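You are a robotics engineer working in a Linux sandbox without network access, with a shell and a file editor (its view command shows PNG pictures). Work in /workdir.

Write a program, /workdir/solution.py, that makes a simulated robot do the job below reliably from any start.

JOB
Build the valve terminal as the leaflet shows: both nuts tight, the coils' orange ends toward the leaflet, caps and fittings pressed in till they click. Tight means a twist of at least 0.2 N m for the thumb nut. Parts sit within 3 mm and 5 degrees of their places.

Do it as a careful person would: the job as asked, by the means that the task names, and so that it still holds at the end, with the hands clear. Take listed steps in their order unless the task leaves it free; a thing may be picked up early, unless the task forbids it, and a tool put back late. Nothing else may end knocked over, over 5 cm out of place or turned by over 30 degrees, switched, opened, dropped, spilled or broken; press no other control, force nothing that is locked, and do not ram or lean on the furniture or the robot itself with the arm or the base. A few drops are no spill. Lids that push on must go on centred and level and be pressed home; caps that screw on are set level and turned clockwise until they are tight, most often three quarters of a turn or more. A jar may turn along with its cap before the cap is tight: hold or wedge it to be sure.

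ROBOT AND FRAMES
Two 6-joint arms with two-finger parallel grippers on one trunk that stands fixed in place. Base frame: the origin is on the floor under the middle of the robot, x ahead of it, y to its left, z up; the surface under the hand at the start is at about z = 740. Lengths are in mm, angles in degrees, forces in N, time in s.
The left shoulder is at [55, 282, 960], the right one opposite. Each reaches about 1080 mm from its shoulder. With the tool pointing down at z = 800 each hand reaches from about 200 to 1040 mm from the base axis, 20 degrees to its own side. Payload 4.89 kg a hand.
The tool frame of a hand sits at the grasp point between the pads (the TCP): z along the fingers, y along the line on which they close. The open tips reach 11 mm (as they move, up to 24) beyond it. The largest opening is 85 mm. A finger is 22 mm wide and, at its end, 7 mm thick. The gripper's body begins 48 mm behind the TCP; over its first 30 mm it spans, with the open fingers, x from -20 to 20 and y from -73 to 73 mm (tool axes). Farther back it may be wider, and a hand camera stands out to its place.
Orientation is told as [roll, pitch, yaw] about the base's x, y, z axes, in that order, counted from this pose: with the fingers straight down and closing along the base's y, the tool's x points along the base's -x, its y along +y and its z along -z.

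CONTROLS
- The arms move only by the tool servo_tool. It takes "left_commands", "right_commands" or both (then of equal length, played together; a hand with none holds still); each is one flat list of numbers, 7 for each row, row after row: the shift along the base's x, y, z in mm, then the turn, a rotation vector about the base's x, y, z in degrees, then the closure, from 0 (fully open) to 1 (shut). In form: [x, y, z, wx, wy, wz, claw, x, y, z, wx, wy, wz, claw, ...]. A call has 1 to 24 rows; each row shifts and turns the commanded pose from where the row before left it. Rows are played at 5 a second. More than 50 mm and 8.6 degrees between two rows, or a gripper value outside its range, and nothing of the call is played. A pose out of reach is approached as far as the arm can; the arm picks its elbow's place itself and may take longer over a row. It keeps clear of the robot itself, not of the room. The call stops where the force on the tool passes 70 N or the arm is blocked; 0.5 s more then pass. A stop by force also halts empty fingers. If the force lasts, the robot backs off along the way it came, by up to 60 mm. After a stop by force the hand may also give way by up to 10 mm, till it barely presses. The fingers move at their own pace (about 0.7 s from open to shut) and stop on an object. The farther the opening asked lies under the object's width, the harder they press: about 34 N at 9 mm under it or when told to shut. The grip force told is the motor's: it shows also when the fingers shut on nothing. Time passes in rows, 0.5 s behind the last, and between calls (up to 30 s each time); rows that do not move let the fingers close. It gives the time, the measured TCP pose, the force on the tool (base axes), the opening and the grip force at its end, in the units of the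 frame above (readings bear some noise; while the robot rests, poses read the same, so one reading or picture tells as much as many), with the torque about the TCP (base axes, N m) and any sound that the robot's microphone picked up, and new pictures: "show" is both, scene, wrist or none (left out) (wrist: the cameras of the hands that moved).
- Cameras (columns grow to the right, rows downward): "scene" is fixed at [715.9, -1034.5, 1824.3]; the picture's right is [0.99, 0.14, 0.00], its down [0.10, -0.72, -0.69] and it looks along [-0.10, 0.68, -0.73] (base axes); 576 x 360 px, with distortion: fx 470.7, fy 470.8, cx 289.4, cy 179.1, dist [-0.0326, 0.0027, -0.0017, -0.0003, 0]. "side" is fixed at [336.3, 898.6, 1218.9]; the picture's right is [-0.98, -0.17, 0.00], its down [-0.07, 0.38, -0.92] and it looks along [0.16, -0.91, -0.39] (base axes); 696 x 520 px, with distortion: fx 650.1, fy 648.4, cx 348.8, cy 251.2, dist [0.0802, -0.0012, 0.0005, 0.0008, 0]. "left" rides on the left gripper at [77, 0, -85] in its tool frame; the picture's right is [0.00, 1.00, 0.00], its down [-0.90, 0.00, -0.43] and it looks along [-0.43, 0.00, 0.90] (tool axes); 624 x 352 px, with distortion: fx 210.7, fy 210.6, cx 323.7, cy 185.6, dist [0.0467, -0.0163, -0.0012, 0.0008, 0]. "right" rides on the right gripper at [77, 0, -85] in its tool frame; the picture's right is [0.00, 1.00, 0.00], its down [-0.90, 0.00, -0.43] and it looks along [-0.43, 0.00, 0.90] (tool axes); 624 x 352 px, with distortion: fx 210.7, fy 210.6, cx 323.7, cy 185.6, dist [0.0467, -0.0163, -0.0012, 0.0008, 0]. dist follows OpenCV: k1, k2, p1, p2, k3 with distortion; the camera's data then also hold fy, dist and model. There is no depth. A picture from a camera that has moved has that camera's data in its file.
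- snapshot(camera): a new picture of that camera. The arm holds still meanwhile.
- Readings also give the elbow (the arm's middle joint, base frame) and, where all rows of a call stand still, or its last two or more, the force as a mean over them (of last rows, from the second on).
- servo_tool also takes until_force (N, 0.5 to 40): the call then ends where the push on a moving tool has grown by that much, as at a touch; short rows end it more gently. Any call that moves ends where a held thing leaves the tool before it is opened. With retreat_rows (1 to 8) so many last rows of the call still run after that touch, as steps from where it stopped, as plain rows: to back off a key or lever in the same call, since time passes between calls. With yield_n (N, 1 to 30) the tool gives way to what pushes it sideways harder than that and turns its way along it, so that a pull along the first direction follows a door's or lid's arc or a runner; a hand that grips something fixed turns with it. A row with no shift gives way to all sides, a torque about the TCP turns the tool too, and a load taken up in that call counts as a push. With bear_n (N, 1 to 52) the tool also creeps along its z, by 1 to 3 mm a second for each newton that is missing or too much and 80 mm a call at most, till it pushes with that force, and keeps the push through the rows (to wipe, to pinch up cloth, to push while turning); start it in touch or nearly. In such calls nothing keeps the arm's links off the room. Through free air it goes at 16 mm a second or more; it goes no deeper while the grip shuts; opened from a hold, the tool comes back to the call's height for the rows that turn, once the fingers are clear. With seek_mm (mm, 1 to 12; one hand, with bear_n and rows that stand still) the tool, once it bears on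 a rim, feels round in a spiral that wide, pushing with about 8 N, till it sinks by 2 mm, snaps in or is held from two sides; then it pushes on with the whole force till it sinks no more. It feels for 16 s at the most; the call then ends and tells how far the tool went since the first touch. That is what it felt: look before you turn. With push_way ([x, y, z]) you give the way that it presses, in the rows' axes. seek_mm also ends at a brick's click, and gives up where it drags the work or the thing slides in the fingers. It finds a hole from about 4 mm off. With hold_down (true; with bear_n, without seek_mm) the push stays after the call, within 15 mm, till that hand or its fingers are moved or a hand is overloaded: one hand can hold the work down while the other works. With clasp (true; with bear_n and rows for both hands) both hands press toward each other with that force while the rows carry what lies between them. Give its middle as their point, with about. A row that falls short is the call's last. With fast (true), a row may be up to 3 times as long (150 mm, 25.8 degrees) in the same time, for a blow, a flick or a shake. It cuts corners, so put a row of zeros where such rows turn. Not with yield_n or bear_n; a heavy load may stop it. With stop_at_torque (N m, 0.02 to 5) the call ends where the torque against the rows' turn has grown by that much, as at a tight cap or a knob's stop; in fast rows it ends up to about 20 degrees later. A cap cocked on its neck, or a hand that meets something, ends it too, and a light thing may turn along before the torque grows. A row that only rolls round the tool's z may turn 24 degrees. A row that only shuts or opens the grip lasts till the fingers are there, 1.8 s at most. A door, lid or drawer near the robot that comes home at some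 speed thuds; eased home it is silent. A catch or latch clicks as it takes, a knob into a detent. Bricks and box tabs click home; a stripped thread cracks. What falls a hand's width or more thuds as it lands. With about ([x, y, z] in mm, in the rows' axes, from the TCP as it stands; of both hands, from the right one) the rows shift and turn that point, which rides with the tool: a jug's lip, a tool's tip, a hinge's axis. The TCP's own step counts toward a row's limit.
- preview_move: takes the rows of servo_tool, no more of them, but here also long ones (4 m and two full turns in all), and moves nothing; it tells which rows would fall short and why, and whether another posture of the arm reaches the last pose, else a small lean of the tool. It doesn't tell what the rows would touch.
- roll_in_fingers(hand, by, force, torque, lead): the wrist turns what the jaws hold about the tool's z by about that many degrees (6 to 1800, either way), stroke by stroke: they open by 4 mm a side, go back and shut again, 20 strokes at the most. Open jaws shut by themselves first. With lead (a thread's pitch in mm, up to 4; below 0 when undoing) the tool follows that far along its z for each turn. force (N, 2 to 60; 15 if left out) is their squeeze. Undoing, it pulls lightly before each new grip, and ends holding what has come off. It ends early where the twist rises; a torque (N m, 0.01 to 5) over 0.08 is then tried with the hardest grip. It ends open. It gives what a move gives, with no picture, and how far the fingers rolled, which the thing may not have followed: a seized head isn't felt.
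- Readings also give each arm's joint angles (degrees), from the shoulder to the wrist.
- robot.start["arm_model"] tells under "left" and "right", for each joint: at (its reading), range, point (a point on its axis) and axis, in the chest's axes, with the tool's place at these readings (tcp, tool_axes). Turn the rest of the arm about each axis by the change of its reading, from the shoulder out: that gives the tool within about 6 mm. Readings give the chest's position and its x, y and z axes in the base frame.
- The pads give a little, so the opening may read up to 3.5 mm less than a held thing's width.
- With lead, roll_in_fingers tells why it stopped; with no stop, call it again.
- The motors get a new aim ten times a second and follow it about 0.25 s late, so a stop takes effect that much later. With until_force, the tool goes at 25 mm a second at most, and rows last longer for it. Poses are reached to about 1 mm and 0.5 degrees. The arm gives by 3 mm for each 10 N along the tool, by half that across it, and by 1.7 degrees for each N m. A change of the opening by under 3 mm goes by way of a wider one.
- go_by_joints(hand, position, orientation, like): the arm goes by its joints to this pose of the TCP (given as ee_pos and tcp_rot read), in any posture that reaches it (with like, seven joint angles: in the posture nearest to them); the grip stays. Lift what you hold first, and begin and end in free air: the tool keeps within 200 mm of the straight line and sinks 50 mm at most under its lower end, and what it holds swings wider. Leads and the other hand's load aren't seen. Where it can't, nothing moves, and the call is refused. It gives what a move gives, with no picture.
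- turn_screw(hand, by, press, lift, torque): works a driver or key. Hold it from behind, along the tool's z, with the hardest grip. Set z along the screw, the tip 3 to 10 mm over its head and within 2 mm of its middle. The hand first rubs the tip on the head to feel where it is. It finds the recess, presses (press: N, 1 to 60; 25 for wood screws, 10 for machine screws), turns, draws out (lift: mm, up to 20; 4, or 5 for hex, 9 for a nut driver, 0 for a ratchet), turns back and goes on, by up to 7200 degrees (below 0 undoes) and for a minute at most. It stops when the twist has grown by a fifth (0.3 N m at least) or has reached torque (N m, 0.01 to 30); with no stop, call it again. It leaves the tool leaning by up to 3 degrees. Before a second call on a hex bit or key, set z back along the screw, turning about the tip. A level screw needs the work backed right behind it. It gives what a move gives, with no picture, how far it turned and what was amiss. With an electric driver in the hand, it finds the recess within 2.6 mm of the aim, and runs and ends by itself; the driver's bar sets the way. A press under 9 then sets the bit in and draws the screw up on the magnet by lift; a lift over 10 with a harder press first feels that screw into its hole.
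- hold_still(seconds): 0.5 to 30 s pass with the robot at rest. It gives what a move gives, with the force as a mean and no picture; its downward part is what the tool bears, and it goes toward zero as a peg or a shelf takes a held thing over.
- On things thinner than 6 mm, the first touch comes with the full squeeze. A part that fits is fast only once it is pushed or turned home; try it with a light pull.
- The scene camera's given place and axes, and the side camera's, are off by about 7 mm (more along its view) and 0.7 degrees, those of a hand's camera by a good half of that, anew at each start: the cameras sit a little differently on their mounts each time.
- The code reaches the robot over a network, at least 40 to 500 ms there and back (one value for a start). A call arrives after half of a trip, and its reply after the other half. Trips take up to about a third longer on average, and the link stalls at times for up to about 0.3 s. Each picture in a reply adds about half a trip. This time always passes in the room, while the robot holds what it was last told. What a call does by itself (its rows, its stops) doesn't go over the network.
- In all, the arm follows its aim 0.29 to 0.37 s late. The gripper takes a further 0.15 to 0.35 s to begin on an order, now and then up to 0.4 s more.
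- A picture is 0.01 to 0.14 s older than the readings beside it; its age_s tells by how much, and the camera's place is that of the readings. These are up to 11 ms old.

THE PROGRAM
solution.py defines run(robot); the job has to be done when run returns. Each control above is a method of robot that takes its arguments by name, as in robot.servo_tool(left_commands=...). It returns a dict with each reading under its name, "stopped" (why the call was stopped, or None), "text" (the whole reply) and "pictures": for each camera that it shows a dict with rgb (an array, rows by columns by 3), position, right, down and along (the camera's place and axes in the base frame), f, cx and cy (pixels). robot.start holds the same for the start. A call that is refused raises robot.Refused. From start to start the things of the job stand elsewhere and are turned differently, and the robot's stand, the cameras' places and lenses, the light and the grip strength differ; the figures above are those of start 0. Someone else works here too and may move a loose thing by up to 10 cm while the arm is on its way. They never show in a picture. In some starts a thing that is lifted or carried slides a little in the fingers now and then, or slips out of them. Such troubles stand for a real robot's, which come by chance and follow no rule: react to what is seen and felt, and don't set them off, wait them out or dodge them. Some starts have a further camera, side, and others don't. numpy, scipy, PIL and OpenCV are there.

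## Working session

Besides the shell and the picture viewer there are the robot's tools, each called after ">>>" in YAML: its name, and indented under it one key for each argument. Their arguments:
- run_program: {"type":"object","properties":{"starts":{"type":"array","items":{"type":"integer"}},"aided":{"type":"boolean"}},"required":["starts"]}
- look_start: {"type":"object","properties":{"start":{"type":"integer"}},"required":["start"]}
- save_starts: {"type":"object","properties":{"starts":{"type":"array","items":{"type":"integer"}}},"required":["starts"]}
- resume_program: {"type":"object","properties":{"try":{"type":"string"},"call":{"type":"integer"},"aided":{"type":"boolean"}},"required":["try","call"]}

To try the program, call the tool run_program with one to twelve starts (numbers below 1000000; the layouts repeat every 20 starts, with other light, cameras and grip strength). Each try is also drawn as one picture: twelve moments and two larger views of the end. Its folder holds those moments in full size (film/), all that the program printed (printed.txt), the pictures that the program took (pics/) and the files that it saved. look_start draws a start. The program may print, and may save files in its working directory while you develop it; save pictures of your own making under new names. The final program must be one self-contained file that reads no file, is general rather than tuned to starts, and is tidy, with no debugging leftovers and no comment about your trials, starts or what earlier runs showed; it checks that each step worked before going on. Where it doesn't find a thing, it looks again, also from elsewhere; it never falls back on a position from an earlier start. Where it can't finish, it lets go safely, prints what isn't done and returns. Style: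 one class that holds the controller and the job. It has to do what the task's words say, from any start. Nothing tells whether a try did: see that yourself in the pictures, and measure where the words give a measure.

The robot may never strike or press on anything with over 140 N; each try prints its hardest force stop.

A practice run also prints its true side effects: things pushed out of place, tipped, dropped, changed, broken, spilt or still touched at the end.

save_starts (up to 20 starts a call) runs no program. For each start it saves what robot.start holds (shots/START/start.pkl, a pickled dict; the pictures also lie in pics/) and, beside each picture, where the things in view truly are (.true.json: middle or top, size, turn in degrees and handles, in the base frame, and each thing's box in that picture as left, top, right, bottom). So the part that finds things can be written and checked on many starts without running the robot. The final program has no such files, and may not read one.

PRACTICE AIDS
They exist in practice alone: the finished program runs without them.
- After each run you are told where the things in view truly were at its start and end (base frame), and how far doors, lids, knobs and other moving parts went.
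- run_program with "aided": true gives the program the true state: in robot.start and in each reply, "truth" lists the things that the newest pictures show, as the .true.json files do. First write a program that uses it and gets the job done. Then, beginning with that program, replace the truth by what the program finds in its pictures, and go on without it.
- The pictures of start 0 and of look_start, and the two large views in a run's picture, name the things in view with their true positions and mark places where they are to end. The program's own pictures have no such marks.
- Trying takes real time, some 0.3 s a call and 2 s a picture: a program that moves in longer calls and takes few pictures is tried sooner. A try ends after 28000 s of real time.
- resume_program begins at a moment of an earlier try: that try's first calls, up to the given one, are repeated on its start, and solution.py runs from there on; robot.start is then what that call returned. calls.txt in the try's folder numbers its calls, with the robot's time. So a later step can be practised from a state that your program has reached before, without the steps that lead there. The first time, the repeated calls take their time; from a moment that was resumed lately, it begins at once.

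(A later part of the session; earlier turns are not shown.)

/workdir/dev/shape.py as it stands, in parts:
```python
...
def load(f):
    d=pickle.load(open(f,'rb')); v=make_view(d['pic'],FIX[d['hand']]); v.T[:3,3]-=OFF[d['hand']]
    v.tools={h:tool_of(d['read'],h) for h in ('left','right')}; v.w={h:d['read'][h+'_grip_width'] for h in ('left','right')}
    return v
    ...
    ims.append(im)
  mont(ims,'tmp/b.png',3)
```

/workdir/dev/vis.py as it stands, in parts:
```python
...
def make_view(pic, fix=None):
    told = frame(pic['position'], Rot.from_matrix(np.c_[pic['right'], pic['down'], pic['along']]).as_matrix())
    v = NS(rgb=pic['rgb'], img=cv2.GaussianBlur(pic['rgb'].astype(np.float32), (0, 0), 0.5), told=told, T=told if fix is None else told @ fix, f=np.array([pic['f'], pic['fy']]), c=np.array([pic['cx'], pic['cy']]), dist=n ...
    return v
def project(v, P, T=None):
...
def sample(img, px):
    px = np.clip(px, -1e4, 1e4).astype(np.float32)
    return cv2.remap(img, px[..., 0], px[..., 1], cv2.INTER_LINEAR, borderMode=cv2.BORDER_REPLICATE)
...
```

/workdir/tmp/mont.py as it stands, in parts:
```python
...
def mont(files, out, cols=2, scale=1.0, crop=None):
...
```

```bash
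cd /workdir; cat dev/exp.py; cat dev/cal1.py; cat tmp/mont.py; cat solution.py
```

```text
FIX = {h: pickle.load(open(f'/workdir/tmp/fix{k}.pkl', 'rb'))[0] for k, h in enumerate(('right', 'left'))}
OFF = {'right': [0, .92, -.42], 'left': [-.12, -.73, -.27]}
def valve(n): return model([box('w', -40, 40, -13, 13, 0, 28.3), rod('t', 4.5, 28, 64, (26, 0))] + [rod('k', 2.9, 28.3, 28.4, (x, 0), n=12) for x in (4, -29)] + [rod('f', 4.3, -52, -40, (y, 14), along_x=True, n=12) for y in n])
MOD = dict(wvalve=valve((6.3, -6.3)), bvalve=valve((0,)), coil=model([box('k', -13, 13, -12, 12, 0, 26), box('o', 13, 25.5, -10, 10, 3, 23), rod('h', 5, 26, 26.1)]), cap=model([rod('r', 9, 0, 13.4)]),
    nut=model([rod('b', 13, 5, 15), rod('b', 7, 0, 5), rod('h', 3.2, 15, 15.1, n=12)]), sil=model([rod('k', 3.7, 0, 15), rod('k', 7.8, 15, 21), rod('b', 7.5, 21, 50, top=6.5)]),
    gauge=model([rod('m', 3.7, 0, 15), rod('b', 6.5, 15, 27), rod('k', 20, 27, 46), rod('w', 18.6, 46, 46.1)]), green=model([rod('m', 3.7, 0, 15), rod('g', 9, 15, 32), rod('m', 5, 32, 46)]),
    bar=model([box('k', -9, 9, -130, 130, 0, 10)] + [rod('h', 3.5, 10, 10.1, (0, y), n=12) for y in (116, -116)]))
def tight(w):
    h = w / 2; e = 11 + np.sqrt(57.5 ** 2 - (h - 5.7) ** 2) - 44; S = [box('black', -22, 22, -42, 42, -140, -46)]
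    for s in (1, -1):
        S.append(box('black', -12, 12, *sorted([s * (h - .5), s * (h + 14)]), e - 40, e + 1)); S.append(box('black', -18, 18, *sorted([s * (h - 1), s * (h + 30)]), -90, e - 38))
    return model(S)
def look(b, h, tag=''):
    v = make_view(b.snap(h, tag), FIX[h]); v.T[:3, 3] -= OFF[h]; v.tool = tool_of(b.last, h); v.hand = (tight(b.last[h + '_grip_width']), v.tool); return v
def fit(v, m, T0, sig, others=()):
    T = T0; tot = np.zeros(6)
    for reach in (5, 4, 3, 2, 1.5):
        o = outline(v, m, T, [v.hand, *others], 1.5); z = measure(v, o, reach); L = apply(inv(T), o.P)
        res = lambda x: ((project(v, apply(T @ twist(x), L)) - o.px) * o.n).sum(1) - z[0]
        r0 = res(np.zeros(6)); J = np.stack([(res(np.eye(6)[i] * .01) - r0) / .01 for i in range(6)], 1); x = np.zeros(6); pri = np.diag(1 / np.array(sig) ** 2)
        for _ in range(6):
            r = r0 + J @ x; w = z[1] / (1 + (r / (reach * .25)) ** 2); x = -np.linalg.solve(J.T @ (J * w[:, None]) + pri, J.T @ (w * r0) + pri @ tot)
        T = T @ twist(x); tot += x
    print('   fit', tot.round(2), 'med %.2f' % np.median(abs(r)))
    return T
M = frame([548.1, -60, 764.1])
def go(b, h, T, fine=False, **kw):
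    b.cmd[h] = b.pose(h); b.move(h, T[:3, 3], T[:3, :3], still=1, **kw)
    for _ in range(3 if fine else 0):
        q, Rq = b.pose(h); e = T[:3, 3] - q; w = Rot.from_matrix(T[:3, :3] @ Rq.T).as_rotvec(degrees=True)
        if np.linalg.norm(e[:2]) < .45 and abs(e[2]) < 1 and np.linalg.norm(w) < .4: break
        b.servo(h, [[*e * .8, *w * .8, b.claw[h]], [0] * 6 + [b.claw[h]]])
    b.cmd[h] = b.pose(h)
up = lambda T, z: frame([0, 0, z]) @ T
def pick(b, h, name, T, gz, w, gyaw=0, others=()):
    G = frame([0, 0, gz], rpy(0, 0, gyaw)); op = 1 - (w + 14) / 85.3
    go(b, h, up(T @ G, 130), claw=op); go(b, h, up(T @ G, 45)); v = look(b, h, name + '_pre')
    T = fit(v, MOD[name], T, [3, 3, .05, .01, .01, 3], others)
    go(b, h, T @ G, True, step=20); H = inv(tool_of(b.last, h)) @ T; H[1, 3] = 0
    b.move(h, claw=1); b.rep(h, name); go(b, h, up(T @ G, 130))
    H[:3, :3] = inv(G)[:3, :3]
    return H
def hover(b, h, name, H, goal, clear, gyaw=0):
    go(b, h, frame([*(goal @ inv(H))[:2, 3], max(900, b.pose(h)[0][2])], (goal @ inv(H))[:3, :3]))
    go(b, h, up(goal, clear + 3) @ inv(H)); v = look(b, h, name + '_held')
    H = inv(v.tool) @ fit(v, MOD[name], v.tool @ H, [1, 1, .2, .1, .1, .2])
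    go(b, h, up(goal, clear) @ inv(H), True)
    return H
def where(b, h, H, goal, tag):
    E = inv(goal) @ tool_of(b.last, h) @ H; print('   ', tag, 'part err', E[:3, 3].round(1), end=' | '); b.rep(h)
def down(b, h, H, goal, d, f=4, tag='down'):
    b.move(h, b.cmd[h][0] - [0, 0, d], step=2.5, until_force=f); where(b, h, H, goal, tag)
def release(b, h, w):
    b.move(h, claw=1 - (w + 8) / 85.3); b.move(h, b.cmd[h][0] + [0, 0, 30], step=10); b.move(h, [*b.cmd[h][0][:2], 920])
import sys, glob; sys.path.insert(0, 'dev'); sys.path.insert(0, 'tmp')
from vis import *; from mont import mont
src=open('dev/cal0.py').read(); exec(src[src.index('par = dict'):src.index('for k in (0, 1, 5')])
np.set_printoptions(suppress=True,linewidth=200,precision=2)
par.update(L=180,W=48,gx0=-40,gx1=40,gw=12.8,pitch=50,d1=-12.5,d2=18,d3=31,dr=3.5,rx1=24,rx2=-24,rx3=24,rx4=-30,ry=156.5,ry2=158,rr=7.3,gz=.5)
par0=dict(par); keys=[k for k in par if k not in ('pitch',)]
G=hand_mask(85); sg = dict(metal=0, gasket=1, disc=-1, ring=1)
base = [(v.f.copy(), v.c.copy(), v.dist.copy()) for v in V]
for hand in (0,1):
  for free_intr in (0,1):
    idx=[k for k in range(20) if H[k]==hand]; Vs=[V[k] for k in idx]; Ts=[TT[k] for k in idx]
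    fix=twist([-1.6,1.46,0,.356,.055,-.3]) if hand==0 else twist([3.46,1.75,3.43,.1,-.1,.06])
    M=frame([548.25,-59.6,764]); par=dict(par0); intr=np.zeros(8); b=base[idx[0]]
    nx=12+len(keys)+8
    def setup(x):
        fx=fix@twist(x[:6]); p=dict(par); p.update({k:par[k]+x[12+i] for i,k in enumerate(keys)}); it=intr+x[-8:]
        for v in Vs: v.T=v.told@fx; v.f=b[0]+it[:2]; v.c=b[1]+it[2:4]; v.dist=b[2]+np.r_[it[4:]*.01,0]
        return fx,M@twist(x[6:12]),p,it
    for itn,reach in enumerate((5,4,3,2,2,1.5,1.5)):
        _,Mx,p,_=setup(np.zeros(nx)); m=build(p)
        O=[outline(v,m,Mx,[(G,T)],3,skip=['pin']) for v,T in zip(Vs,Ts)]
        Z=[measure(v,o,reach,np.array([sg[m.paint[s]] for s in o.s])) for v,o in zip(Vs,O)]
        def res(x):
            _,Mx,p,_=setup(x); W=apply(Mx,build(p).V)
            return np.concatenate([((project(v, W[m.E[o.e, 0]] * (1 - o.fr[:, None]) + W[m.E[o.e, 1]] * o.fr[:, None]) - o.px) * o.n).sum(1) - z[0] for v, o, z in zip(Vs, O, Z)])
        r0=res(np.zeros(nx)); J=np.stack([(res(np.eye(nx)[i]*.01)-r0)/.01 for i in range(nx)],1); w0=np.concatenate([z[1] for z in Z]); x=np.zeros(nx)
        pri=np.r_[[1e-2]*12,[1e-1 if reach<4 else 1e7]*len(keys),[1e-1 if free_intr and itn>2 else 1e8]*8]
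        for _ in range(6):
            r=r0+J@x; w=w0/(1+(r/(reach*.2))**2); x=-np.linalg.solve(J.T@(J*w[:,None])+np.diag(pri),J.T@(w*r0))
        fix,M,par,intr=setup(x); r=r0+J@x
    print('hand',hand,'med %.3f'%np.median(abs(r)),M[:3,3],Rot.from_matrix(M[:3,:3]).as_rotvec(degrees=True),'fix',fix[:3,3],Rot.from_matrix(fix[:3,:3]).as_rotvec(degrees=True),intr)
    print({k: round(float(v), 2) for k, v in par.items()})
    sp=np.cumsum([len(o.e) for o in O])[:-1]
    if not free_intr:
        pickle.dump((fix,M),open(f'tmp/fix{hand}.pkl','wb'))
        for k,a,j,ww,v in zip(idx,np.split(r,sp),np.split(J,sp),np.split(w,sp),Vs):
            jj=j[:,6:12]; d=-np.linalg.solve(jj.T@(jj*ww[:,None]),jj.T@(ww*a))
            print('   ',k,'med %.2f -> %.2f'%(np.median(abs(a)),np.median(abs(a+jj@d))),'dM',d,D[k]['read'][D[k]['hand']+'_joint angles'])
import sys, cv2, numpy as np
def mont(files, out, cols=2, scale=1.0, crop=None):
    ims=[]
    for f in files:
        im=cv2.imread(f) if isinstance(f,str) else f
        if crop: im=im[crop[1]:crop[3],crop[0]:crop[2]]
        if scale!=1: im=cv2.resize(im,None,fx=scale,fy=scale,interpolation=cv2.INTER_CUBIC if scale>1 else cv2.INTER_AREA)
        ims.append(im)
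    h=max(i.shape[0] for i in ims); w=max(i.shape[1] for i in ims)
    rows=(len(ims)+cols-1)//cols
    M=np.zeros((rows*h,cols*w,3),np.uint8)
    for k,i in enumerate(ims):
        M[k//cols*h:k//cols*h+i.shape[0],k%cols*w:k%cols*w+i.shape[1]]=i
    cv2.imwrite(out,M)
if __name__=='__main__':
    import argparse
    a=argparse.ArgumentParser(); a.add_argument('files',nargs='+'); a.add_argument('-o',default='/workdir/tmp/m.png'); a.add_argument('-c',type=int,default=2); a.add_argument('-s',type=float,default=1); a.add_argument('-r',type=int,nargs=4)
    x=a.parse_args(); mont(x.files,x.o,x.c,x.s,x.r)
import time, os, json, pickle
import numpy as np, cv2
from scipy.spatial.transform import Rotation as Rot
R0 = np.diag([-1.0, 1.0, -1.0])
CAMT = np.array([77, 0, -85.]); CAMA = np.array([-.4308, 0, .9025])
def rpy(r=0, p=0, y=0):
    return Rot.from_euler('xyz', [r, p, y], degrees=True).as_matrix() @ R0
class B:
    def __init__(s, robot):
        s.r = robot; s.last = robot.start
        s.claw = {h: float(np.clip(1 - robot.start[h + '_grip_width'] / 85.3, 0, 1)) for h in ('left', 'right')}
        s.cmd = {h: s.pose(h) for h in ('left', 'right')}
        s.n = 0
    def pose(s, h):
        return np.array(s.last[h + '_ee_pos']), rpy(*s.last[h + '_tcp_rot'])
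    def rep(s, h, tag=''):
        l = s.last
        extra = [x for x in l['text'].split('\n') if not x.startswith(('left', 'right', 'chest', 'clock'))]
        print(tag, h[0], 't=%.1f' % l['clock'], l[h + '_ee_pos'], l[h + '_tcp_rot'], 'e', np.round(l[h + '_ee_pos'] - s.cmd[h][0], 1), 'F', l[h + '_force'], 'T', l[h + '_torque'], 'w', l[h + '_grip_width'], l[h + '_finger_force'], extra or '')
    def servo(s, h, rows, **kw):
        s.last = s.r.servo_tool(**{h + '_commands': [float(v) for r in rows for v in r]}, **kw)
        s.claw[h] = rows[-1][6]
        p, R = s.cmd[h]
        for r in rows:
            p = p + r[:3]; R = Rot.from_rotvec(r[3:6], degrees=True).as_matrix() @ R
        s.cmd[h] = (p, R)
        if s.last['stopped'] or 'bear_n' in kw or 'yield_n' in kw: s.cmd[h] = s.pose(h)
        return s.last
    def move(s, h, p=None, R=None, claw=None, step=45, rstep=8, still=0, **kw):
        p0, Ra = s.cmd[h]
        p = p0 if p is None else np.array(p, float); R = Ra if R is None else R
        claw = s.claw[h] if claw is None else claw
        d = p - p0; w = Rot.from_matrix(R @ Ra.T).as_rotvec(degrees=True)
        n = int(max(1, np.ceil(np.linalg.norm(d) / step), np.ceil(np.linalg.norm(w) / rstep)))
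        ea, eb = (Rot.from_matrix(X @ R0).as_euler('xyz', degrees=True) for X in (Ra, R))
        n = int(max(n, np.ceil(abs(eb - ea).sum() / rstep)))
        Rs = [rpy(*(ea + (eb - ea) * k / n)) for k in range(n + 1)]
        rows = [[*(d / n), *Rot.from_matrix(Rs[k + 1] @ Rs[k].T).as_rotvec(degrees=True), claw] for k in range(n)] + [[0, 0, 0, 0, 0, 0, claw]] * still
        while rows:
            k = dict(kw)
            if len(rows) > 24: k.pop('show', None)
            s.servo(h, rows[:24], **k); rows = rows[24:]
            if s.last['stopped']: break
        return s.last
    def snap(s, c, tag=''):
        o = s.r.snapshot(camera=c)
        s.n += 1
        pickle.dump(dict(pic=o['pictures'][c], hand=c, truth=o.get('truth'), read={k: v for k, v in s.last.items() if k not in ('pictures', 'truth', 'arm_model')}), open(f'v{s.n:03d}_{c}_{tag}.pkl', 'wb'))
        return o['pictures'][c]
    def aim(s, h, target, dist, R, **kw):
        return s.move(h, np.array(target) - R @ (CAMT + dist * CAMA), R, still=2, **kw)
    def exact(s, h, p, R=None, n=1, tol=0.25, **kw):
        s.move(h, p, R, still=1, **kw)
        Rt = s.cmd[h][1] if R is None else R
        for _ in range(n):
            q, Rq = s.pose(h); e = np.array(p) - q; w = Rot.from_matrix(Rt @ Rq.T).as_rotvec(degrees=True)
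            if np.linalg.norm(e) < tol and np.linalg.norm(w) < .25: break
            s.servo(h, [[*e, *w, s.claw[h]], [0] * 6 + [s.claw[h]]])
            if s.verbose: print('    corr', e.round(1), w.round(1), '->', (np.array(p) - s.pose(h)[0]).round(1))
    verbose = True
import numpy as np, cv2, pickle
from types import SimpleNamespace as NS
from scipy.spatial.transform import Rotation as Rot

def frame(p=(0, 0, 0), R=None):
    T = np.eye(4); T[:3, 3] = p
    if R is not None: T[:3, :3] = R
    return T
def turn(*v): return Rot.from_rotvec(v, degrees=True).as_matrix()
def apply(T, P): return np.asarray(P) @ T[:3, :3].T + T[:3, 3]
def twist(v): return frame(v[:3], turn(*v[3:]))
inv = np.linalg.inv
def box(paint, x0, x1, y0, y1, z0, z1):
    ring = np.array([[x0, y0], [x1, y0], [x1, y1], [x0, y1]], float)
    return paint, np.c_[ring, [z0] * 4], np.c_[ring, [z1] * 4]
def rod(paint, r, z0, z1, at=(0, 0), top=None, along_x=False, n=20):
    a = np.arange(n) * 2 * np.pi / n
    c = np.c_[np.cos(a), np.sin(a)] * (1 + (3.3 / n ** 2 if n > 8 else 0))
    lo, hi = np.c_[c * r + at, [z0] * n], np.c_[c * (top or r) + at, [z1] * n]
    return (paint, lo[:, [2, 0, 1]], hi[:, [2, 0, 1]]) if along_x else (paint, lo, hi)
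def model(solids):
    V, N, D, E, EF, ES, first = [], [], [], [], [], [], []
    nv = nf = 0
    for s, (_, lo, hi) in enumerate(solids):
        n = len(lo); i = np.arange(n); j = (i + 1) % n
        up = np.cross(lo[1] - lo[0], lo[2] - lo[1])
        nn = np.vstack([np.cross(lo[j] - lo, hi - lo), -up, up]); nn /= np.linalg.norm(nn, axis=1)[:, None]
        V += [lo, hi]; N.append(nn); D.append((nn * np.vstack([lo, lo[0], hi[0]])).sum(1))
        E.append(np.vstack([np.c_[i, j], np.c_[i, j] + n, np.c_[j, j + n]]) + nv)
        EF.append(np.vstack([np.c_[i, [n] * n], np.c_[i, [n + 1] * n], np.c_[i, j]]) + nf)
        ES += [s] * 3 * n; first.append(nf); nv += 2 * n; nf += n + 2
    m = NS(V=np.vstack(V), N=np.vstack(N), D=np.concatenate(D), E=np.vstack(E), EF=np.vstack(EF), ES=np.array(ES), first=np.array(first), paint=[s[0] for s in solids])
    m.sharp = (m.N[m.EF[:, 0]] * m.N[m.EF[:, 1]]).sum(1) < 0.4
    m.flat = np.array([np.linalg.norm(s[2][0] - s[1][0]) < 0.3 for s in solids])
    m.mid = np.array([(s[1].mean(0) + s[2].mean(0)) / 2 for s in solids])
    return m
def cast(m, T, o, d):
    o = (o - T[:3, 3]) @ T[:3, :3]
    den = (d @ (T[:3, :3] @ m.N.T)).astype(np.float32)
    with np.errstate(divide='ignore', invalid='ignore'):
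        t = (m.D - m.N @ o).astype(np.float32) / den
    t0 = np.maximum.reduceat(np.where(den < 0, t, -np.inf), m.first, axis=1)
    t1 = np.minimum.reduceat(np.where(den >= 0, t, np.inf), m.first, axis=1)
    return np.where((t0 < t1) & (t0 > 0), t0, np.inf)
def make_view(pic, fix=None):
    told = frame(pic['position'], Rot.from_matrix(np.c_[pic['right'], pic['down'], pic['along']]).as_matrix())
    v = NS(rgb=pic['rgb'], img=cv2.GaussianBlur(pic['rgb'].astype(np.float32), (0, 0), 0.5), told=told, T=told if fix is None else told @ fix, f=np.array([pic['f'], pic['fy']]), c=np.array([pic['cx'], pic['cy']]), dist=np.array(pic['dist'], float))
    return v
def project(v, P, T=None):
    T = v.T if T is None else T
    c = (P - T[:3, 3]) @ T[:3, :3]
    z = np.maximum(c[..., 2], 1e-3)
    x, y = c[..., 0] / z, c[..., 1] / z
    k1, k2, p1, p2, k3 = v.dist
    r2 = np.minimum(x * x + y * y, 3.6)
    k = 1 + r2 * (k1 + r2 * (k2 + r2 * k3))
    return np.stack([x * k + 2 * p1 * x * y + p2 * (r2 + 2 * x * x), y * k + p1 * (r2 + 2 * y * y) + 2 * p2 * x * y], -1) * v.f + v.c
def rays(v, px):
    K = np.array([[v.f[0], 0, v.c[0]], [0, v.f[1], v.c[1]], [0, 0, 1]])
    u = cv2.undistortPointsIter(np.asarray(px, float).reshape(-1, 1, 2), K, v.dist, None, None, (3, 20, 1e-7))[:, 0]
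    d = np.c_[u, np.ones(len(u))] @ v.T[:3, :3].T
    return d / np.linalg.norm(d, axis=1)[:, None]
def sample(img, px):
    px = np.clip(px, -1e4, 1e4).astype(np.float32)
    return cv2.remap(img, px[..., 0], px[..., 1], cv2.INTER_LINEAR, borderMode=cv2.BORDER_REPLICATE)
def outline(v, m, T, others=(), gap=2.0, skip=()):
    o = v.T[:3, 3]
    front = (m.N @ ((o - T[:3, 3]) @ T[:3, :3]) > m.D)[m.EF]
    n3 = np.bincount(m.ES)[m.ES] // 3
    pos = np.arange(len(m.ES)) - np.searchsorted(m.ES, m.ES)
    use = (front[:, 0] != front[:, 1]) | (front.all(1) & m.sharp)
    use = np.where(m.flat[m.ES], (pos // n3 == 1) & front[:, 1], use) & ~np.isin(np.array(m.paint)[m.ES], skip)
    e = np.flatnonzero(use)
    W = apply(T, m.V); uv = project(v, W)
    L = np.minimum(np.linalg.norm(uv[m.E[e, 0]] - uv[m.E[e, 1]], axis=1), 700)
    cum = np.r_[0, np.cumsum(L)]
    s = np.arange(gap / 2, cum[-1], gap); k = np.searchsorted(cum, s, 'right') - 1
    fr = (s - cum[k]) / L[k]; e = e[k]
    A, B = W[m.E[e, 0]], W[m.E[e, 1]]
    P = A + (B - A) * fr[:, None]
    px = project(v, P); tg = project(v, P + (B - A) * 1e-3) - px
    tg /= np.linalg.norm(tg, axis=1)[:, None] + 1e-12
    nr = np.c_[tg[:, 1], -tg[:, 0]]
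    nr *= np.sign(((px - project(v, apply(T, m.mid[m.ES[e]]))) * nr).sum(1) + 1e-9)[:, None]
    h, w = v.rgb.shape[:2]
    ok = (px[:, 0] > 4) & (px[:, 0] < w - 5) & (px[:, 1] > 4) & (px[:, 1] < h - 5)
    d = P - o; dist = np.linalg.norm(d, axis=1); d /= dist[:, None]
    t = cast(m, T, o, d); t[np.arange(len(e)), m.ES[e]] = np.inf; t[:, m.flat] = np.inf
    ok &= t.min(1) > dist - 0.3
    for m2, T2 in others: ok &= cast(m2, T2, o, d).min(1) > dist - 0.3
    return NS(e=e[ok], fr=fr[ok], P=P[ok], px=px[ok], n=nr[ok], s=m.ES[e[ok]], rim=(front[e, 0] != front[e, 1])[ok] | m.flat[m.ES[e[ok]]])
def measure(v, o, reach, sign=None):
    t = np.arange(-reach - 1, reach + 1.01, 0.5)
    prof = sample(v.img, o.px[:, None] + o.n[:, None] * t[None, :, None])
    g = prof[:, 2:] - prof[:, :-2]; t = t[1:-1]
    g = np.linalg.norm(g, axis=2) if sign is None else np.where(sign[:, None] == 0, np.linalg.norm(g, axis=2), g.sum(2) * sign[:, None] * 0.58)
    peak = (g[:, 1:-1] >= g[:, :-2]) & (g[:, 1:-1] > g[:, 2:])
    k = np.argmax(np.where(peak, g[:, 1:-1] * np.exp(-0.5 * (t[1:-1] / (0.7 * reach)) ** 2), 0), 1) + 1
    i = np.arange(len(k)); a, b, c = g[i, k - 1], g[i, k], g[i, k + 1]
    off = t[k] + 0.25 * np.clip((a - c) / np.minimum(a - 2 * b + c, -1e-6), -1, 1)
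    return off, np.where(peak[i, k - 1], np.clip(b, 0, None) ** 2 / (b * b + 64), 0)
def draw(v, outs, scale=3, crop=None, col=(0, 255, 0)):
    im = cv2.resize(v.rgb[:, :, ::-1], None, fx=scale, fy=scale, interpolation=cv2.INTER_CUBIC)
    for o in outs:
        for p in ((o.px + .5) * scale - .5):
            x, y = int(round(p[0])), int(round(p[1])); im[y, x] = col
            if scale > 4: im[y:y + 2, x:x + 2] = col
    if crop is not None: im = im[max(0, int(crop[1] * scale)):int(crop[3] * scale), max(0, int(crop[0] * scale)):int(crop[2] * scale)]
    return im
def tool_of(read, h):
    return frame(read[h + '_ee_pos'], Rot.from_euler('xyz', read[h + '_tcp_rot'], degrees=True).as_matrix() @ np.diag([-1., 1, -1]))
def hand_mask(w):
    h = w / 2; e = 11 + np.sqrt(57.5 ** 2 - (h - 5.7) ** 2) - 44
    S = [box('black', -22, 22, -42, 42, -140, -46)]
    for s in (1, -1):
        ys = sorted([s * (h - .5), s * (h + 10)]); S.append(box('black', -13, 13, *ys, e - 40, e + 2))
        ys = sorted([s * (h - 6), s * (h + 34)]); S.append(box('black', -22, 22, *ys, -90, e - 33))
    return model(S)
FIX = {h: pickle.load(open(f'/workdir/tmp/fix{k}.pkl', 'rb'))[0] for k, h in enumerate(('right', 'left'))}
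OFF = {'right': [0, .92, -.42], 'left': [-.12, -.73, -.27]}
def valve(n): return model([box('w', -40, 40, -13, 13, 0, 28.3), rod('t', 4.5, 28, 64, (26, 0))] + [rod('k', 2.9, 28.3, 28.4, (x, 0), n=12) for x in (4, -29)] + [rod('f', 4.3, -52, -40, (y, 14), along_x=True, n=12) for y in n])
MOD = dict(wvalve=valve((6.3, -6.3)), bvalve=valve((0,)), coil=model([box('k', -13, 13, -12, 12, 0, 26), box('o', 13, 25.5, -10, 10, 3, 23), rod('h', 5, 26, 26.1)]), cap=model([rod('r', 9, 0, 13.4)]),
    nut=model([rod('b', 13, 5, 15), rod('b', 7, 0, 5), rod('h', 3.2, 15, 15.1, n=12)]), sil=model([rod('k', 3.7, 0, 15), rod('k', 7.8, 15, 21), rod('b', 7.5, 21, 50, top=6.5)]),
    gauge=model([rod('m', 3.7, 0, 15), rod('b', 6.5, 15, 27), rod('k', 20, 27, 46), rod('w', 18.6, 46, 46.1)]), green=model([rod('m', 3.7, 0, 15), rod('g', 9, 15, 32), rod('m', 5, 32, 46)]),
    bar=model([box('k', -9, 9, -130, 130, 0, 10)] + [rod('h', 3.5, 10, 10.1, (0, y), n=12) for y in (116, -116)]))
def tight(w):
    h = w / 2; e = 11 + np.sqrt(57.5 ** 2 - (h - 5.7) ** 2) - 44; S = [box('black', -22, 22, -42, 42, -140, -46)]
    for s in (1, -1):
        S.append(box('black', -12, 12, *sorted([s * (h - .5), s * (h + 14)]), e - 40, e + 1)); S.append(box('black', -18, 18, *sorted([s * (h - 1), s * (h + 30)]), -90, e - 38))
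    return model(S)
def look(b, h, tag=''):
    v = make_view(b.snap(h, tag), FIX[h]); v.T[:3, 3] -= OFF[h]; v.tool = tool_of(b.last, h); v.hand = (tight(b.last[h + '_grip_width']), v.tool); return v
def fit(v, m, T0, sig, others=()):
    T = T0; tot = np.zeros(6)
    for reach in (5, 4, 3, 2, 1.5):
        o = outline(v, m, T, [v.hand, *others], 1.5); z = measure(v, o, reach); L = apply(inv(T), o.P)
        res = lambda x: ((project(v, apply(T @ twist(x), L)) - o.px) * o.n).sum(1) - z[0]
        r0 = res(np.zeros(6)); J = np.stack([(res(np.eye(6)[i] * .01) - r0) / .01 for i in range(6)], 1); x = np.zeros(6); pri = np.diag(1 / np.array(sig) ** 2)
        for _ in range(6):
            r = r0 + J @ x; w = z[1] / (1 + (r / (reach * .25)) ** 2); x = -np.linalg.solve(J.T @ (J * w[:, None]) + pri, J.T @ (w * r0) + pri @ tot)
        T = T @ twist(x); tot += x
    print('   fit', tot.round(2), 'med %.2f' % np.median(abs(r)))
    return T
M = frame([548.1, -60, 764.1])
def go(b, h, T, fine=False, **kw):
    b.cmd[h] = b.pose(h); b.move(h, T[:3, 3], T[:3, :3], still=1, **kw)
    for _ in range(3 if fine else 0):
        q, Rq = b.pose(h); e = T[:3, 3] - q; w = Rot.from_matrix(T[:3, :3] @ Rq.T).as_rotvec(degrees=True)
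        if np.linalg.norm(e[:2]) < .45 and abs(e[2]) < 1 and np.linalg.norm(w) < .4: break
        b.servo(h, [[*e * .8, *w * .8, b.claw[h]], [0] * 6 + [b.claw[h]]])
    b.cmd[h] = b.pose(h)
up = lambda T, z: frame([0, 0, z]) @ T
def pick(b, h, name, T, gz, w, gyaw=0, others=()):
    G = frame([0, 0, gz], rpy(0, 0, gyaw)); op = 1 - (w + 14) / 85.3
    go(b, h, up(T @ G, 130), claw=op); go(b, h, up(T @ G, 45)); v = look(b, h, name + '_pre')
    T = fit(v, MOD[name], T, [3, 3, .05, .01, .01, 3], others)
    go(b, h, T @ G, True, step=20); H = inv(tool_of(b.last, h)) @ T; H[1, 3] = 0
    b.move(h, claw=1); b.rep(h, name); go(b, h, up(T @ G, 130))
    H[:3, :3] = inv(G)[:3, :3]
    return H
def hover(b, h, name, H, goal, clear, gyaw=0):
    go(b, h, frame([*(goal @ inv(H))[:2, 3], max(900, b.pose(h)[0][2])], (goal @ inv(H))[:3, :3]))
    go(b, h, up(goal, clear + 3) @ inv(H)); v = look(b, h, name + '_held')
    H = inv(v.tool) @ fit(v, MOD[name], v.tool @ H, [1, 1, .2, .1, .1, .2])
    go(b, h, up(goal, clear) @ inv(H), True)
    return H
def where(b, h, H, goal, tag):
    E = inv(goal) @ tool_of(b.last, h) @ H; print('   ', tag, 'part err', E[:3, 3].round(1), end=' | '); b.rep(h)
def down(b, h, H, goal, d, f=4, tag='down'):
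    b.move(h, b.cmd[h][0] - [0, 0, d], step=2.5, until_force=f); where(b, h, H, goal, tag)
def release(b, h, w):
    b.move(h, claw=1 - (w + 8) / 85.3); b.move(h, b.cmd[h][0] + [0, 0, 30], step=10); b.move(h, [*b.cmd[h][0][:2], 920])
def run(robot):
    b = B(robot); np.set_printoptions(suppress=True); t0 = time.time()
    h = 'left'
    T = frame([619, -81, 740], turn(0, 0, 6)); goal = M @ frame([-12.5, 0, 28])
    G = frame([0, 0, 34], rpy(0, 0, 0))
    go(b, h, up(T @ G, 130), claw=1); go(b, h, up(T @ G, 10), True); down(b, h, inv(G), T, 14, 4)
    b.servo(h, [[0, 0, 0, 0, 0, 0, 1]] * 3 + [[3, 0, 0, 0, 0, 0, 1]] * 10, bear_n=8); b.rep(h, 'drag')
    go(b, h, up(tool_of(b.last, h), 100), claw=1 - 25 / 85.3); go(b, h, frame([650, -60, 880], rpy(0, 0, -90)))
    v = look(b, h, 'dragged'); T = frame([645, -81, 740], turn(0, 0, 6))
    for k in range(3): T = fit(v, MOD['bar'], T, [8, 8, .05, .01, .01, 5])
    print(T.round(2))
    G = frame([0, 0, 26], rpy(0, 0, -90))
    go(b, h, up(T @ G, 90)); go(b, h, up(T @ G, 60), True); down(b, h, inv(G), T, 60, 5)
    H = inv(tool_of(b.last, h)) @ T; H[1, 3] = 0; H[:3, :3] = inv(G)[:3, :3]
    b.move(h, claw=1); b.rep(h, 'bar'); go(b, h, up(T @ G, 130)); b.last = robot.hold_still(seconds=2); b.rep(h)
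    v = look(b, h, 'barheld'); H = inv(v.tool) @ fit(v, MOD['bar'], v.tool @ H, [1, 1, .2, 3, .1, .2])
    H = hover(b, h, 'bar', H, goal, 29); where(b, h, H, goal, 'hover')
    down(b, h, H, goal, 32)
    if (inv(goal) @ tool_of(b.last, h) @ H)[2, 3] > 1.5:
        b.servo(h, [[0] * 6 + [1]] * 3, bear_n=10, seek_mm=3); where(b, h, H, goal, 'seek')
    release(b, h, 18); look(b, h, 'bar')
    go(b, h, frame([450, 450, 1000], rpy()))
    h = 'right'
    for c, yaw, y in (((384, -253, 740), 162, 75), ((446, -486, 740), -56, 25)):
        T = frame(c, turn(0, 0, yaw)) @ frame([-6.3, 0, 0]); goal = M @ frame([26, y, 28.3])
        H = pick(b, h, 'coil', T, 34, 24)
        H = hover(b, h, 'coil', H, goal, 39); where(b, h, H, goal, 'hover')
        down(b, h, H, goal, 42)
        if (inv(goal) @ tool_of(b.last, h) @ H)[2, 3] > 1.5:
            b.servo(h, [[0] * 6 + [1]] * 3, bear_n=10, seek_mm=3); where(b, h, H, goal, 'seek')
        release(b, h, 24)
    for name, c, gz, w, g, clear in (('cap', (428, -189), 27, 18, (26, 75, 54.3), 13), ('cap', (433, -35), 27, 18, (26, 25, 54.3), 13), ('sil', (786, -371), 50, 15, (24, 156, -15), 19), ('green', (867, -438), 41, 18, (-30, -158, -15), 19), ('gauge', (858.5, -347), 54, 40, (24, -158, -15), 19)):
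        T = frame([*c, 740]); goal = M @ frame(g)
        H = pick(b, h, name, T, gz, w)
        H = hover(b, h, name, H, goal, clear); where(b, h, H, goal, 'hover')
        down(b, h, H, goal, clear + 3)
        for k in range(5):
            b.move(h, b.cmd[h][0] - [0, 0, 2], still=2); where(b, h, H, goal, 'push')
            if 'click' in b.last['text']: break
        look(b, h, name + '_in'); release(b, h, w); look(b, h, name + '_done')
    print(time.time() - t0)
```

```bash
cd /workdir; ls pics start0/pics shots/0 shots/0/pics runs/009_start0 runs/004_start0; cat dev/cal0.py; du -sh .
```

```text
pics:

runs/004_start0:
calls.txt
film.png
printed.txt
solution.py
v001_right_cal.pkl
v002_right_cal.pkl
v003_right_cal.pkl
v004_right_cal.pkl
v005_right_cal.pkl
v006_right_cal.pkl
v007_right_cal.pkl
v008_right_cal.pkl
v009_right_cal.pkl
v010_right_cal.pkl
v011_left_cal.pkl
v012_left_cal.pkl
v013_left_cal.pkl
v014_left_cal.pkl
v015_left_cal.pkl
v016_left_cal.pkl
v017_left_cal.pkl
v018_left_cal.pkl
v019_left_cal.pkl
v020_left_cal.pkl
v021_right_leaf.pkl
v022_right_leaf.pkl

runs/009_start0:
calls.txt
film.png
printed.txt
solution.py
v001_left_dragged.pkl
v002_left_barheld.pkl
v003_left_bar_held.pkl
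v004_left_bar.pkl
v005_right_coil_pre.pkl
v006_right_coil_held.pkl
v007_right_coil_pre.pkl
v008_right_coil_held.pkl
v009_right_cap_pre.pkl
v010_right_cap_held.pkl
v011_right_cap_in.pkl
v012_right_cap_done.pkl
v013_right_cap_pre.pkl
v014_right_cap_held.pkl
v015_right_cap_in.pkl
v016_right_cap_done.pkl
v017_right_sil_pre.pkl
v018_right_sil_held.pkl
v019_right_sil_in.pkl
v020_right_sil_done.pkl
v021_right_green_pre.pkl
v022_right_green_held.pkl
v023_right_green_in.pkl
v024_right_green_done.pkl
v025_right_gauge_pre.pkl
v026_right_gauge_held.pkl
v027_right_gauge_in.pkl
v028_right_gauge_done.pkl

shots/0:
pics
start.pkl

shots/0/pics:
000_left.json
000_left.png
000_left.true.json
000_right.json
000_right.png
000_right.true.json
000_scene.json
000_scene.png
000_scene.true.json
000_side.json
000_side.png
000_side.true.json

start0/pics:
000_left.json
000_left.png
000_right.json
000_right.png
000_scene.json
000_scene.png
000_side.json
000_side.png
import sys, glob; sys.path.insert(0, 'dev'); sys.path.insert(0, 'tmp')
from vis import *; from mont import mont
par = dict(L=181., W=48., gx0=-39., gx1=39., gw=13., pitch=50., d1=-12., d2=18., d3=31., dr=4., rx1=24., rx2=-24., rx3=24., rx4=-30., ry=157., ry2=158., rr=7.5, gz=0.5)
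def build(p):
    S = [box('metal', -p['W'], p['W'], -p['L'], p['L'], -25, 0)]
    for k in range(4):
        y = (k - 1.5) * p['pitch']
        S.append(box('gasket', p['gx0'], p['gx1'], y - p['gw'], y + p['gw'], p['gz'] - .1, p['gz']))
        for d in ('d1', 'd2', 'd3'): S.append(rod('disc', p['dr'], p['gz'], p['gz'] + .1, (p[d], y), n=16))
        for x in (5, -28): S.append(rod('pin', 3.5, 0, 14, (x, y), n=8))
    for x, y in ((p['rx1'], p['ry']), (p['rx2'], p['ry']), (p['rx3'], -p['ry2']), (p['rx4'], -p['ry2'])):
        S.append(rod('ring', p['rr'], 0, .1, (x, y), n=16))
    for y in (116, -116): S += [rod('pin', 8, 0, 32, (-12, y), n=8), rod('pin', 4.5, 30, 62, (-12, y), n=8)]
    return model(S)
D = [pickle.load(open(f, 'rb')) for f in sorted(glob.glob('runs/004_start0/v*cal.pkl'))]
V = [make_view(d['pic']) for d in D]; H = [int(d['hand'] == 'left') for d in D]; TT = [tool_of(d['read'], d['hand']) for d in D]
for k in (0, 1, 5, 10, 15): print(np.round((inv(TT[k]) @ V[k].told)[:3], 4).tolist())
fix = [np.eye(4), np.eye(4)]; M = frame([556, -70, 765]); G = hand_mask(85)
sg = dict(metal=0, gasket=1, disc=-1, ring=1)
keys = list(par); intr = np.zeros((2, 8))
base = [(v.f.copy(), v.c.copy(), v.dist.copy()) for v in V]
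def setup(x):
    fx = [fix[h] @ twist(x[6 * h:6 * h + 6]) for h in (0, 1)]
    p = {k: par[k] + x[18 + i] for i, k in enumerate(keys)}
    it = intr + x[18 + len(keys):].reshape(2, 8)
    for v, h, b in zip(V, H, base):
        v.T = v.told @ fx[h]; v.f = b[0] + it[h, :2]; v.c = b[1] + it[h, 2:4]; v.dist = b[2] + np.r_[it[h, 4:] * .01, 0]
    return fx, M @ twist(x[12:18]), p, it
nx = 18 + len(keys) + 16
for itn, reach in enumerate((12, 10, 8, 6, 4, 3, 2, 2, 2, 2, 1.5, 1.5)):
    _, Mx, p, _ = setup(np.zeros(nx)); m = build(p)
    O = [outline(v, m, Mx, [(G, T)], 3, skip=['pin'] + (['disc', 'metal'] if reach > 4 else [])) for v, T in zip(V, TT)]
    Z = [measure(v, o, reach, np.array([sg[m.paint[s]] for s in o.s])) for v, o in zip(V, O)]
    def res(x):
        _, Mx, p, _ = setup(x); W = apply(Mx, build(p).V)
        return np.concatenate([((project(v, W[m.E[o.e, 0]] * (1 - o.fr[:, None]) + W[m.E[o.e, 1]] * o.fr[:, None]) - o.px) * o.n).sum(1) - z[0] for v, o, z in zip(V, O, Z)])
    r0 = res(np.zeros(nx)); J = np.stack([(res(np.eye(nx)[i] * .01) - r0) / .01 for i in range(nx)], 1)
    w0 = np.concatenate([z[1] for z in Z]); x = np.zeros(nx)
    pri = np.r_[[1e-2] * 15, 1e6, 1e6, 1e-2, [1e-1 if reach < 7 else 1e7] * len(keys), [1e8 if itn < 9 else 1e-1] * 16]
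    pri[18 + keys.index('gx0')] = 1e-1
    for _ in range(6):
        r = r0 + J @ x; w = w0 / (1 + (r / (reach * .2)) ** 2)
        x = -np.linalg.solve(J.T @ (J * w[:, None]) + np.diag(pri), J.T @ (w * r0))
    fix, M, par, intr = setup(x); r = r0 + J @ x
    print(reach, 'med %.3f' % np.median(abs(r)), M[:3, 3].round(2), Rot.from_matrix(M[:3, :3]).as_rotvec(degrees=True).round(3))
    if itn in (8, 11):
        print({k: round(float(v), 2) for k, v in par.items()}); print(intr.round(2))
        for f in fix: print(f[:3, 3].round(2), Rot.from_matrix(f[:3, :3]).as_rotvec(degrees=True).round(3))
        print([round(float(np.median(abs(a))), 2) for a in np.split(r, np.cumsum([len(o.e) for o in O])[:-1])])
pickle.dump((fix, M, par, intr), open('tmp/cal0.pkl', 'wb'))
mont([draw(V[k], [O[k]], 3, (80, 30, 540, 290)) for k in (1, 13)], 'tmp/a.png', 1)
173M	.
```

View /workdir/start0/pics/000_scene.png

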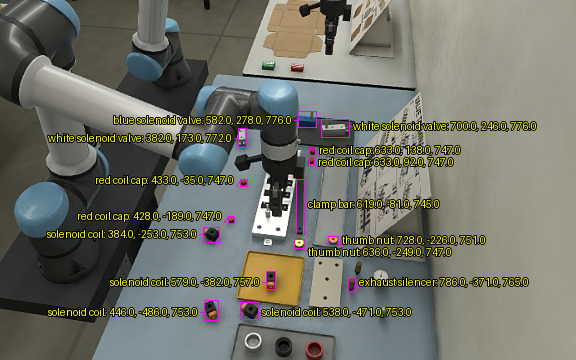

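View /workdir/start0/pics/000_side.png

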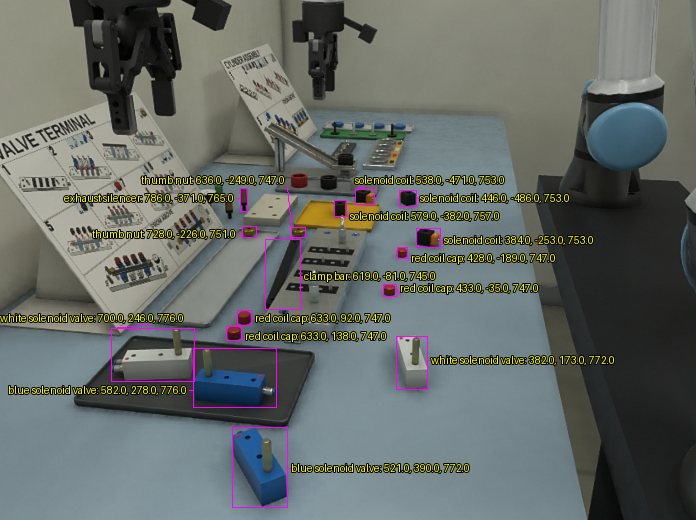

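```bash
cd /workdir; python3 - <<'E'
import sys; sys.path.insert(0,'tmp'); sys.path.insert(0,'dev')
from mont import mont
from vis import *
# rectified top view from scene camera for all 20 layouts
ims=[]
xs=np.arange(1100,250,-2.0); ys=np.arange(650,-750,-2.0)
for s in range(20):
    st=pickle.load(open(f'shots/{s}/start.pkl','rb'))
    v=make_view(st['scene'])
    P=np.stack(np.broadcast_arrays(xs[:,None],ys[None,:],745.),-1)
    im=sample(v.rgb,project(v,P))[:,:,::-1].copy()
    cv2.putText(im,str(s),(5,25),0,.9,(0,255,255),2)
    ims.append(im)
mont(ims[:9],'tmp/a.png',3,0.9); mont(ims[9:18],'tmp/b.png',3,0.9)
print(st.keys())
print(st['text'])
E
```

```text
Traceback (most recent call last):
  File "<stdin>", line 9, in <module>
KeyError: 'scene'
```

View /workdir/tmp/a.png

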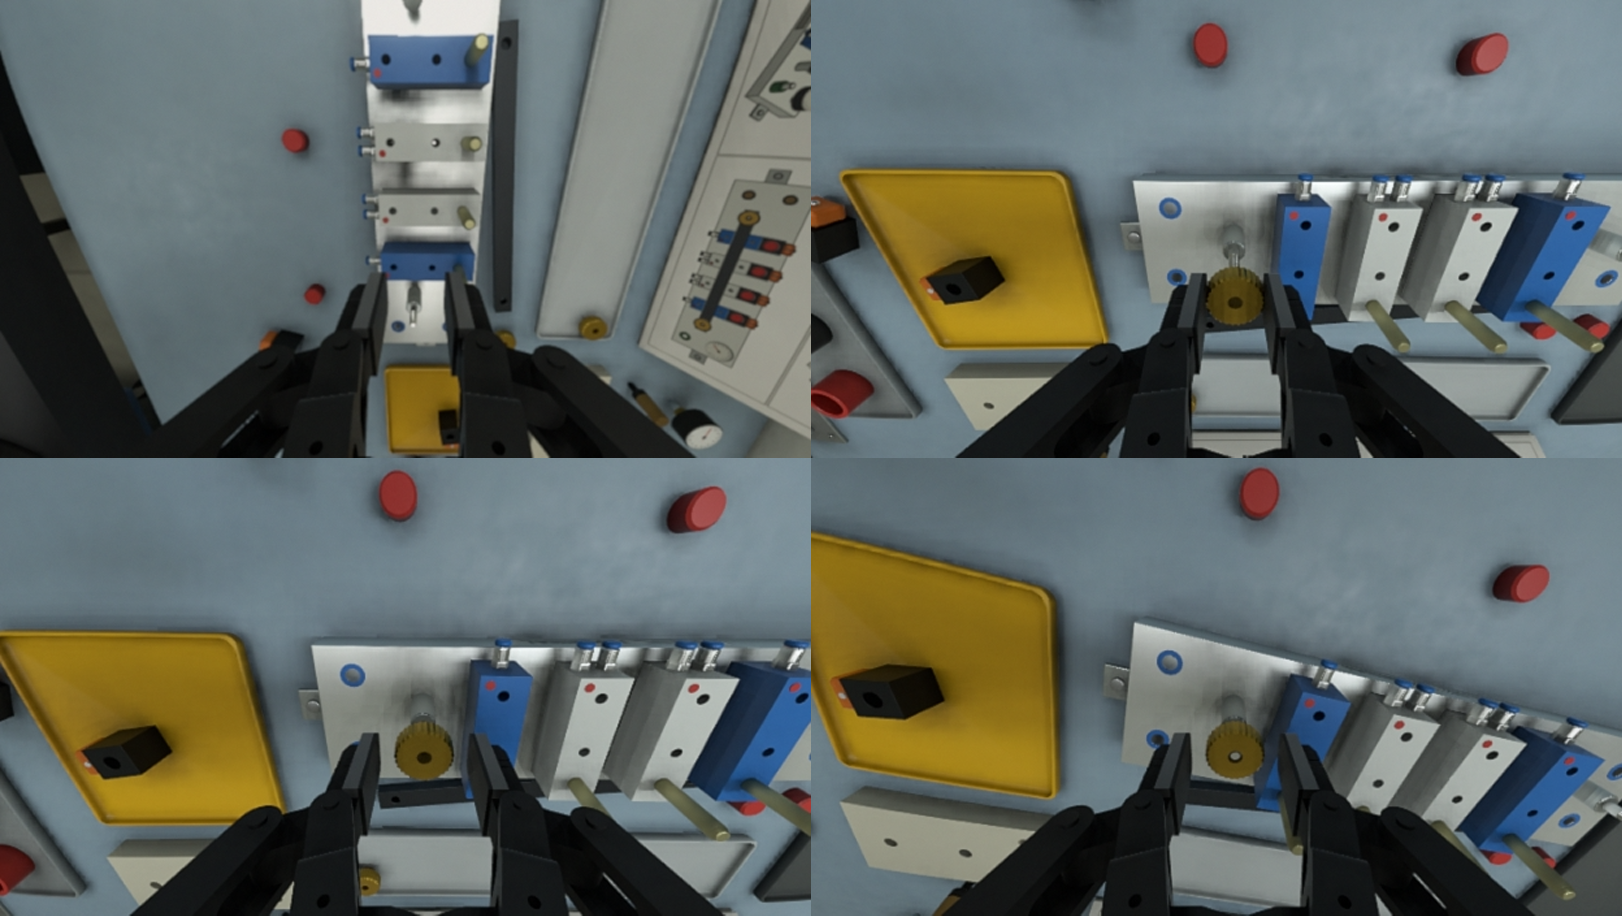

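```bash
cd /workdir; python3 - <<'E'
import sys; sys.path.insert(0,'tmp'); sys.path.insert(0,'dev')
from mont import mont
from vis import *
ims=[]
xs=np.arange(1100,250,-2.0); ys=np.arange(650,-750,-2.0)
for s in range(20):
    st=pickle.load(open(f'shots/{s}/start.pkl','rb'))
    v=make_view(st['pictures']['scene'])
    P=np.stack(np.broadcast_arrays(xs[:,None],ys[None,:],745.),-1)
    im=sample(v.rgb,project(v,P))[:,:,::-1].copy()
    cv2.putText(im,str(s),(5,25),0,.9,(0,255,255),2)
    ims.append(im)
    print(s, st['left_ee_pos'], st['left_tcp_rot'], st['right_ee_pos'], st['right_tcp_rot'], np.round(st['pictures']['scene']['position']), st['chest position'], list(st['pictures']))
mont(ims[:9],'tmp/a.png',3,0.9); mont(ims[9:18],'tmp/b.png',3,0.9)
print(st.keys())
E
```

```text
0 [660.1, 265.0, 1079.6] [0.0, 0.0, 0.0] [595.4, -317.7, 1012.6] [0.0, 0.0, 0.0] [  716. -1034.  1824.] [-0.1, 0.1, 959.9] ['scene', 'right', 'left', 'side']
1 [553.5, 296.1, 1074.1] [0.0, 0.0, 0.0] [659.2, -232.9, 1060.3] [0.0, 0.0, 0.0] [ 614. 1056. 1727.] [0.0, 0.1, 960.0] ['scene', 'right', 'left', 'side']
2 [547.6, 119.5, 1076.4] [0.0, 0.0, 0.0] [524.6, -351.9, 1076.5] [0.0, 0.0, 0.0] [ 967. -792. 1557.] [0.1, -0.0, 960.2] ['scene', 'right', 'left', 'side']
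3 [558.3, 223.0, 1027.1] [0.0, 0.0, 0.0] [524.2, -198.2, 1030.7] [0.0, 0.0, 0.0] [  46.  606. 1406.] [-0.1, 0.1, 960.0] ['scene', 'right', 'left', 'side']
4 [538.0, 157.3, 1092.7] [0.0, 0.0, 0.1] [468.0, -370.5, 1042.7] [0.0, 0.0, 0.0] [ 867.  382. 1712.] [-0.2, 0.1, 960.1] ['scene', 'right', 'left', 'side']
5 [667.5, 338.1, 1101.6] [0.0, 0.0, 0.0] [684.4, -254.1, 1028.1] [0.0, 0.0, 0.0] [ 293.  371. 1694.] [0.2, 0.2, 959.9] ['scene', 'right', 'left', 'side']
6 [693.8, 359.0, 1009.3] [0.0, 0.0, 0.0] [514.5, -222.2, 1051.1] [0.0, 0.0, 0.0] [ 618. -961. 1961.] [-0.0, -0.0, 959.9] ['scene', 'right', 'left', 'side']
7 [523.3, 369.9, 1029.2] [0.0, 0.0, 0.0] [553.8, -86.4, 1060.9] [0.0, 0.0, 0.0] [ 129. -890. 1633.] [0.0, 0.1, 960.1] ['scene', 'right', 'left', 'side']
8 [661.1, 301.9, 1070.8] [0.0, 0.0, 0.0] [642.5, -375.5, 1096.2] [-0.1, 0.0, 0.1] [  87. -737. 1486.] [0.2, -0.1, 959.8] ['scene', 'right', 'left', 'side']
9 [535.0, 167.0, 1114.8] [0.0, 0.0, 0.1] [597.0, -351.0, 1031.5] [0.0, 0.0, 0.0] [ 947.  515. 1687.] [-0.0, 0.1, 959.9] ['scene', 'right', 'left', 'side']
10 [655.9, 297.3, 1039.4] [0.0, 0.0, 0.0] [502.2, -249.0, 1116.9] [0.0, 0.0, 0.0] [  20. -990. 1634.] [-0.0, 0.0, 960.0] ['scene', 'right', 'left', 'side']
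11 [495.1, 332.0, 1018.6] [0.0, 0.0, 0.0] [538.0, -157.7, 1027.6] [0.0, 0.0, 0.0] [ 587. -743. 1562.] [-0.1, -0.0, 959.9] ['scene', 'right', 'left', 'side']
12 [632.8, 333.2, 1084.5] [0.0, 0.0, 0.0] [524.6, -196.5, 1117.8] [0.1, 0.0, 0.0] [ 232. -644. 1525.] [-0.1, 0.1, 960.0] ['scene', 'right', 'left', 'side']
13 [643.6, 342.5, 1012.3] [0.0, 0.0, 0.0] [570.8, -239.7, 1009.4] [0.0, 0.0, 0.0] [ 870. -723. 1532.] [0.2, 0.1, 960.1] ['scene', 'right', 'left', 'side']
14 [508.8, 235.2, 1056.3] [0.0, 0.0, 0.0] [683.9, -236.5, 1027.8] [0.0, 0.0, 0.0] [ 224.  848. 1488.] [-0.0, -0.0, 960.1] ['scene', 'right', 'left', 'side']
15 [550.5, 106.1, 1028.2] [0.0, 0.0, 0.0] [606.7, -433.2, 1051.6] [0.0, 0.0, 0.0] [ 740.  587. 1547.] [-0.1, 0.1, 960.0] ['scene', 'right', 'left', 'side']
16 [649.9, 401.9, 1034.2] [0.0, 0.0, 0.0] [623.7, -171.5, 1088.3] [0.0, 0.0, 0.0] [ 245. -750. 1440.] [0.0, 0.0, 960.0] ['scene', 'right', 'left', 'side']
17 [660.3, 295.2, 1018.4] [0.0, 0.0, 0.0] [537.6, -258.5, 1052.8] [0.0, 0.0, 0.0] [ 417. -834. 1414.] [-0.0, 0.1, 960.0] ['scene', 'right', 'left', 'side']
18 [552.6, 460.2, 1016.4] [0.0, 0.0, 0.0] [598.0, -69.7, 1010.4] [0.0, 0.0, 0.0] [ 265.  582. 1770.] [0.2, -0.0, 960.0] ['scene', 'right', 'left', 'side']
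19 [629.1, 200.7, 1104.9] [0.0, 0.0, 0.0] [539.6, -256.2, 1036.0] [0.0, 0.0, 0.0] [  93.  522. 1951.] [0.0, -0.1, 959.9] ['scene', 'right', 'left', 'side']
dict_keys(['stopped', 'text', 'clock', 'left_ee_pos', 'left_tcp_rot', 'left_force', 'left_torque', 'left_grip_width', 'left_finger_force', 'left_joint angles', 'left_elbow', 'right_ee_pos', 'right_tcp_rot', 'right_force', 'right_torque', 'right_grip_width', 'right_finger_force', 'right_joint angles', 'right_elbow', 'chest position', 'chest axes', 'pictures', 'arm_model'])
```

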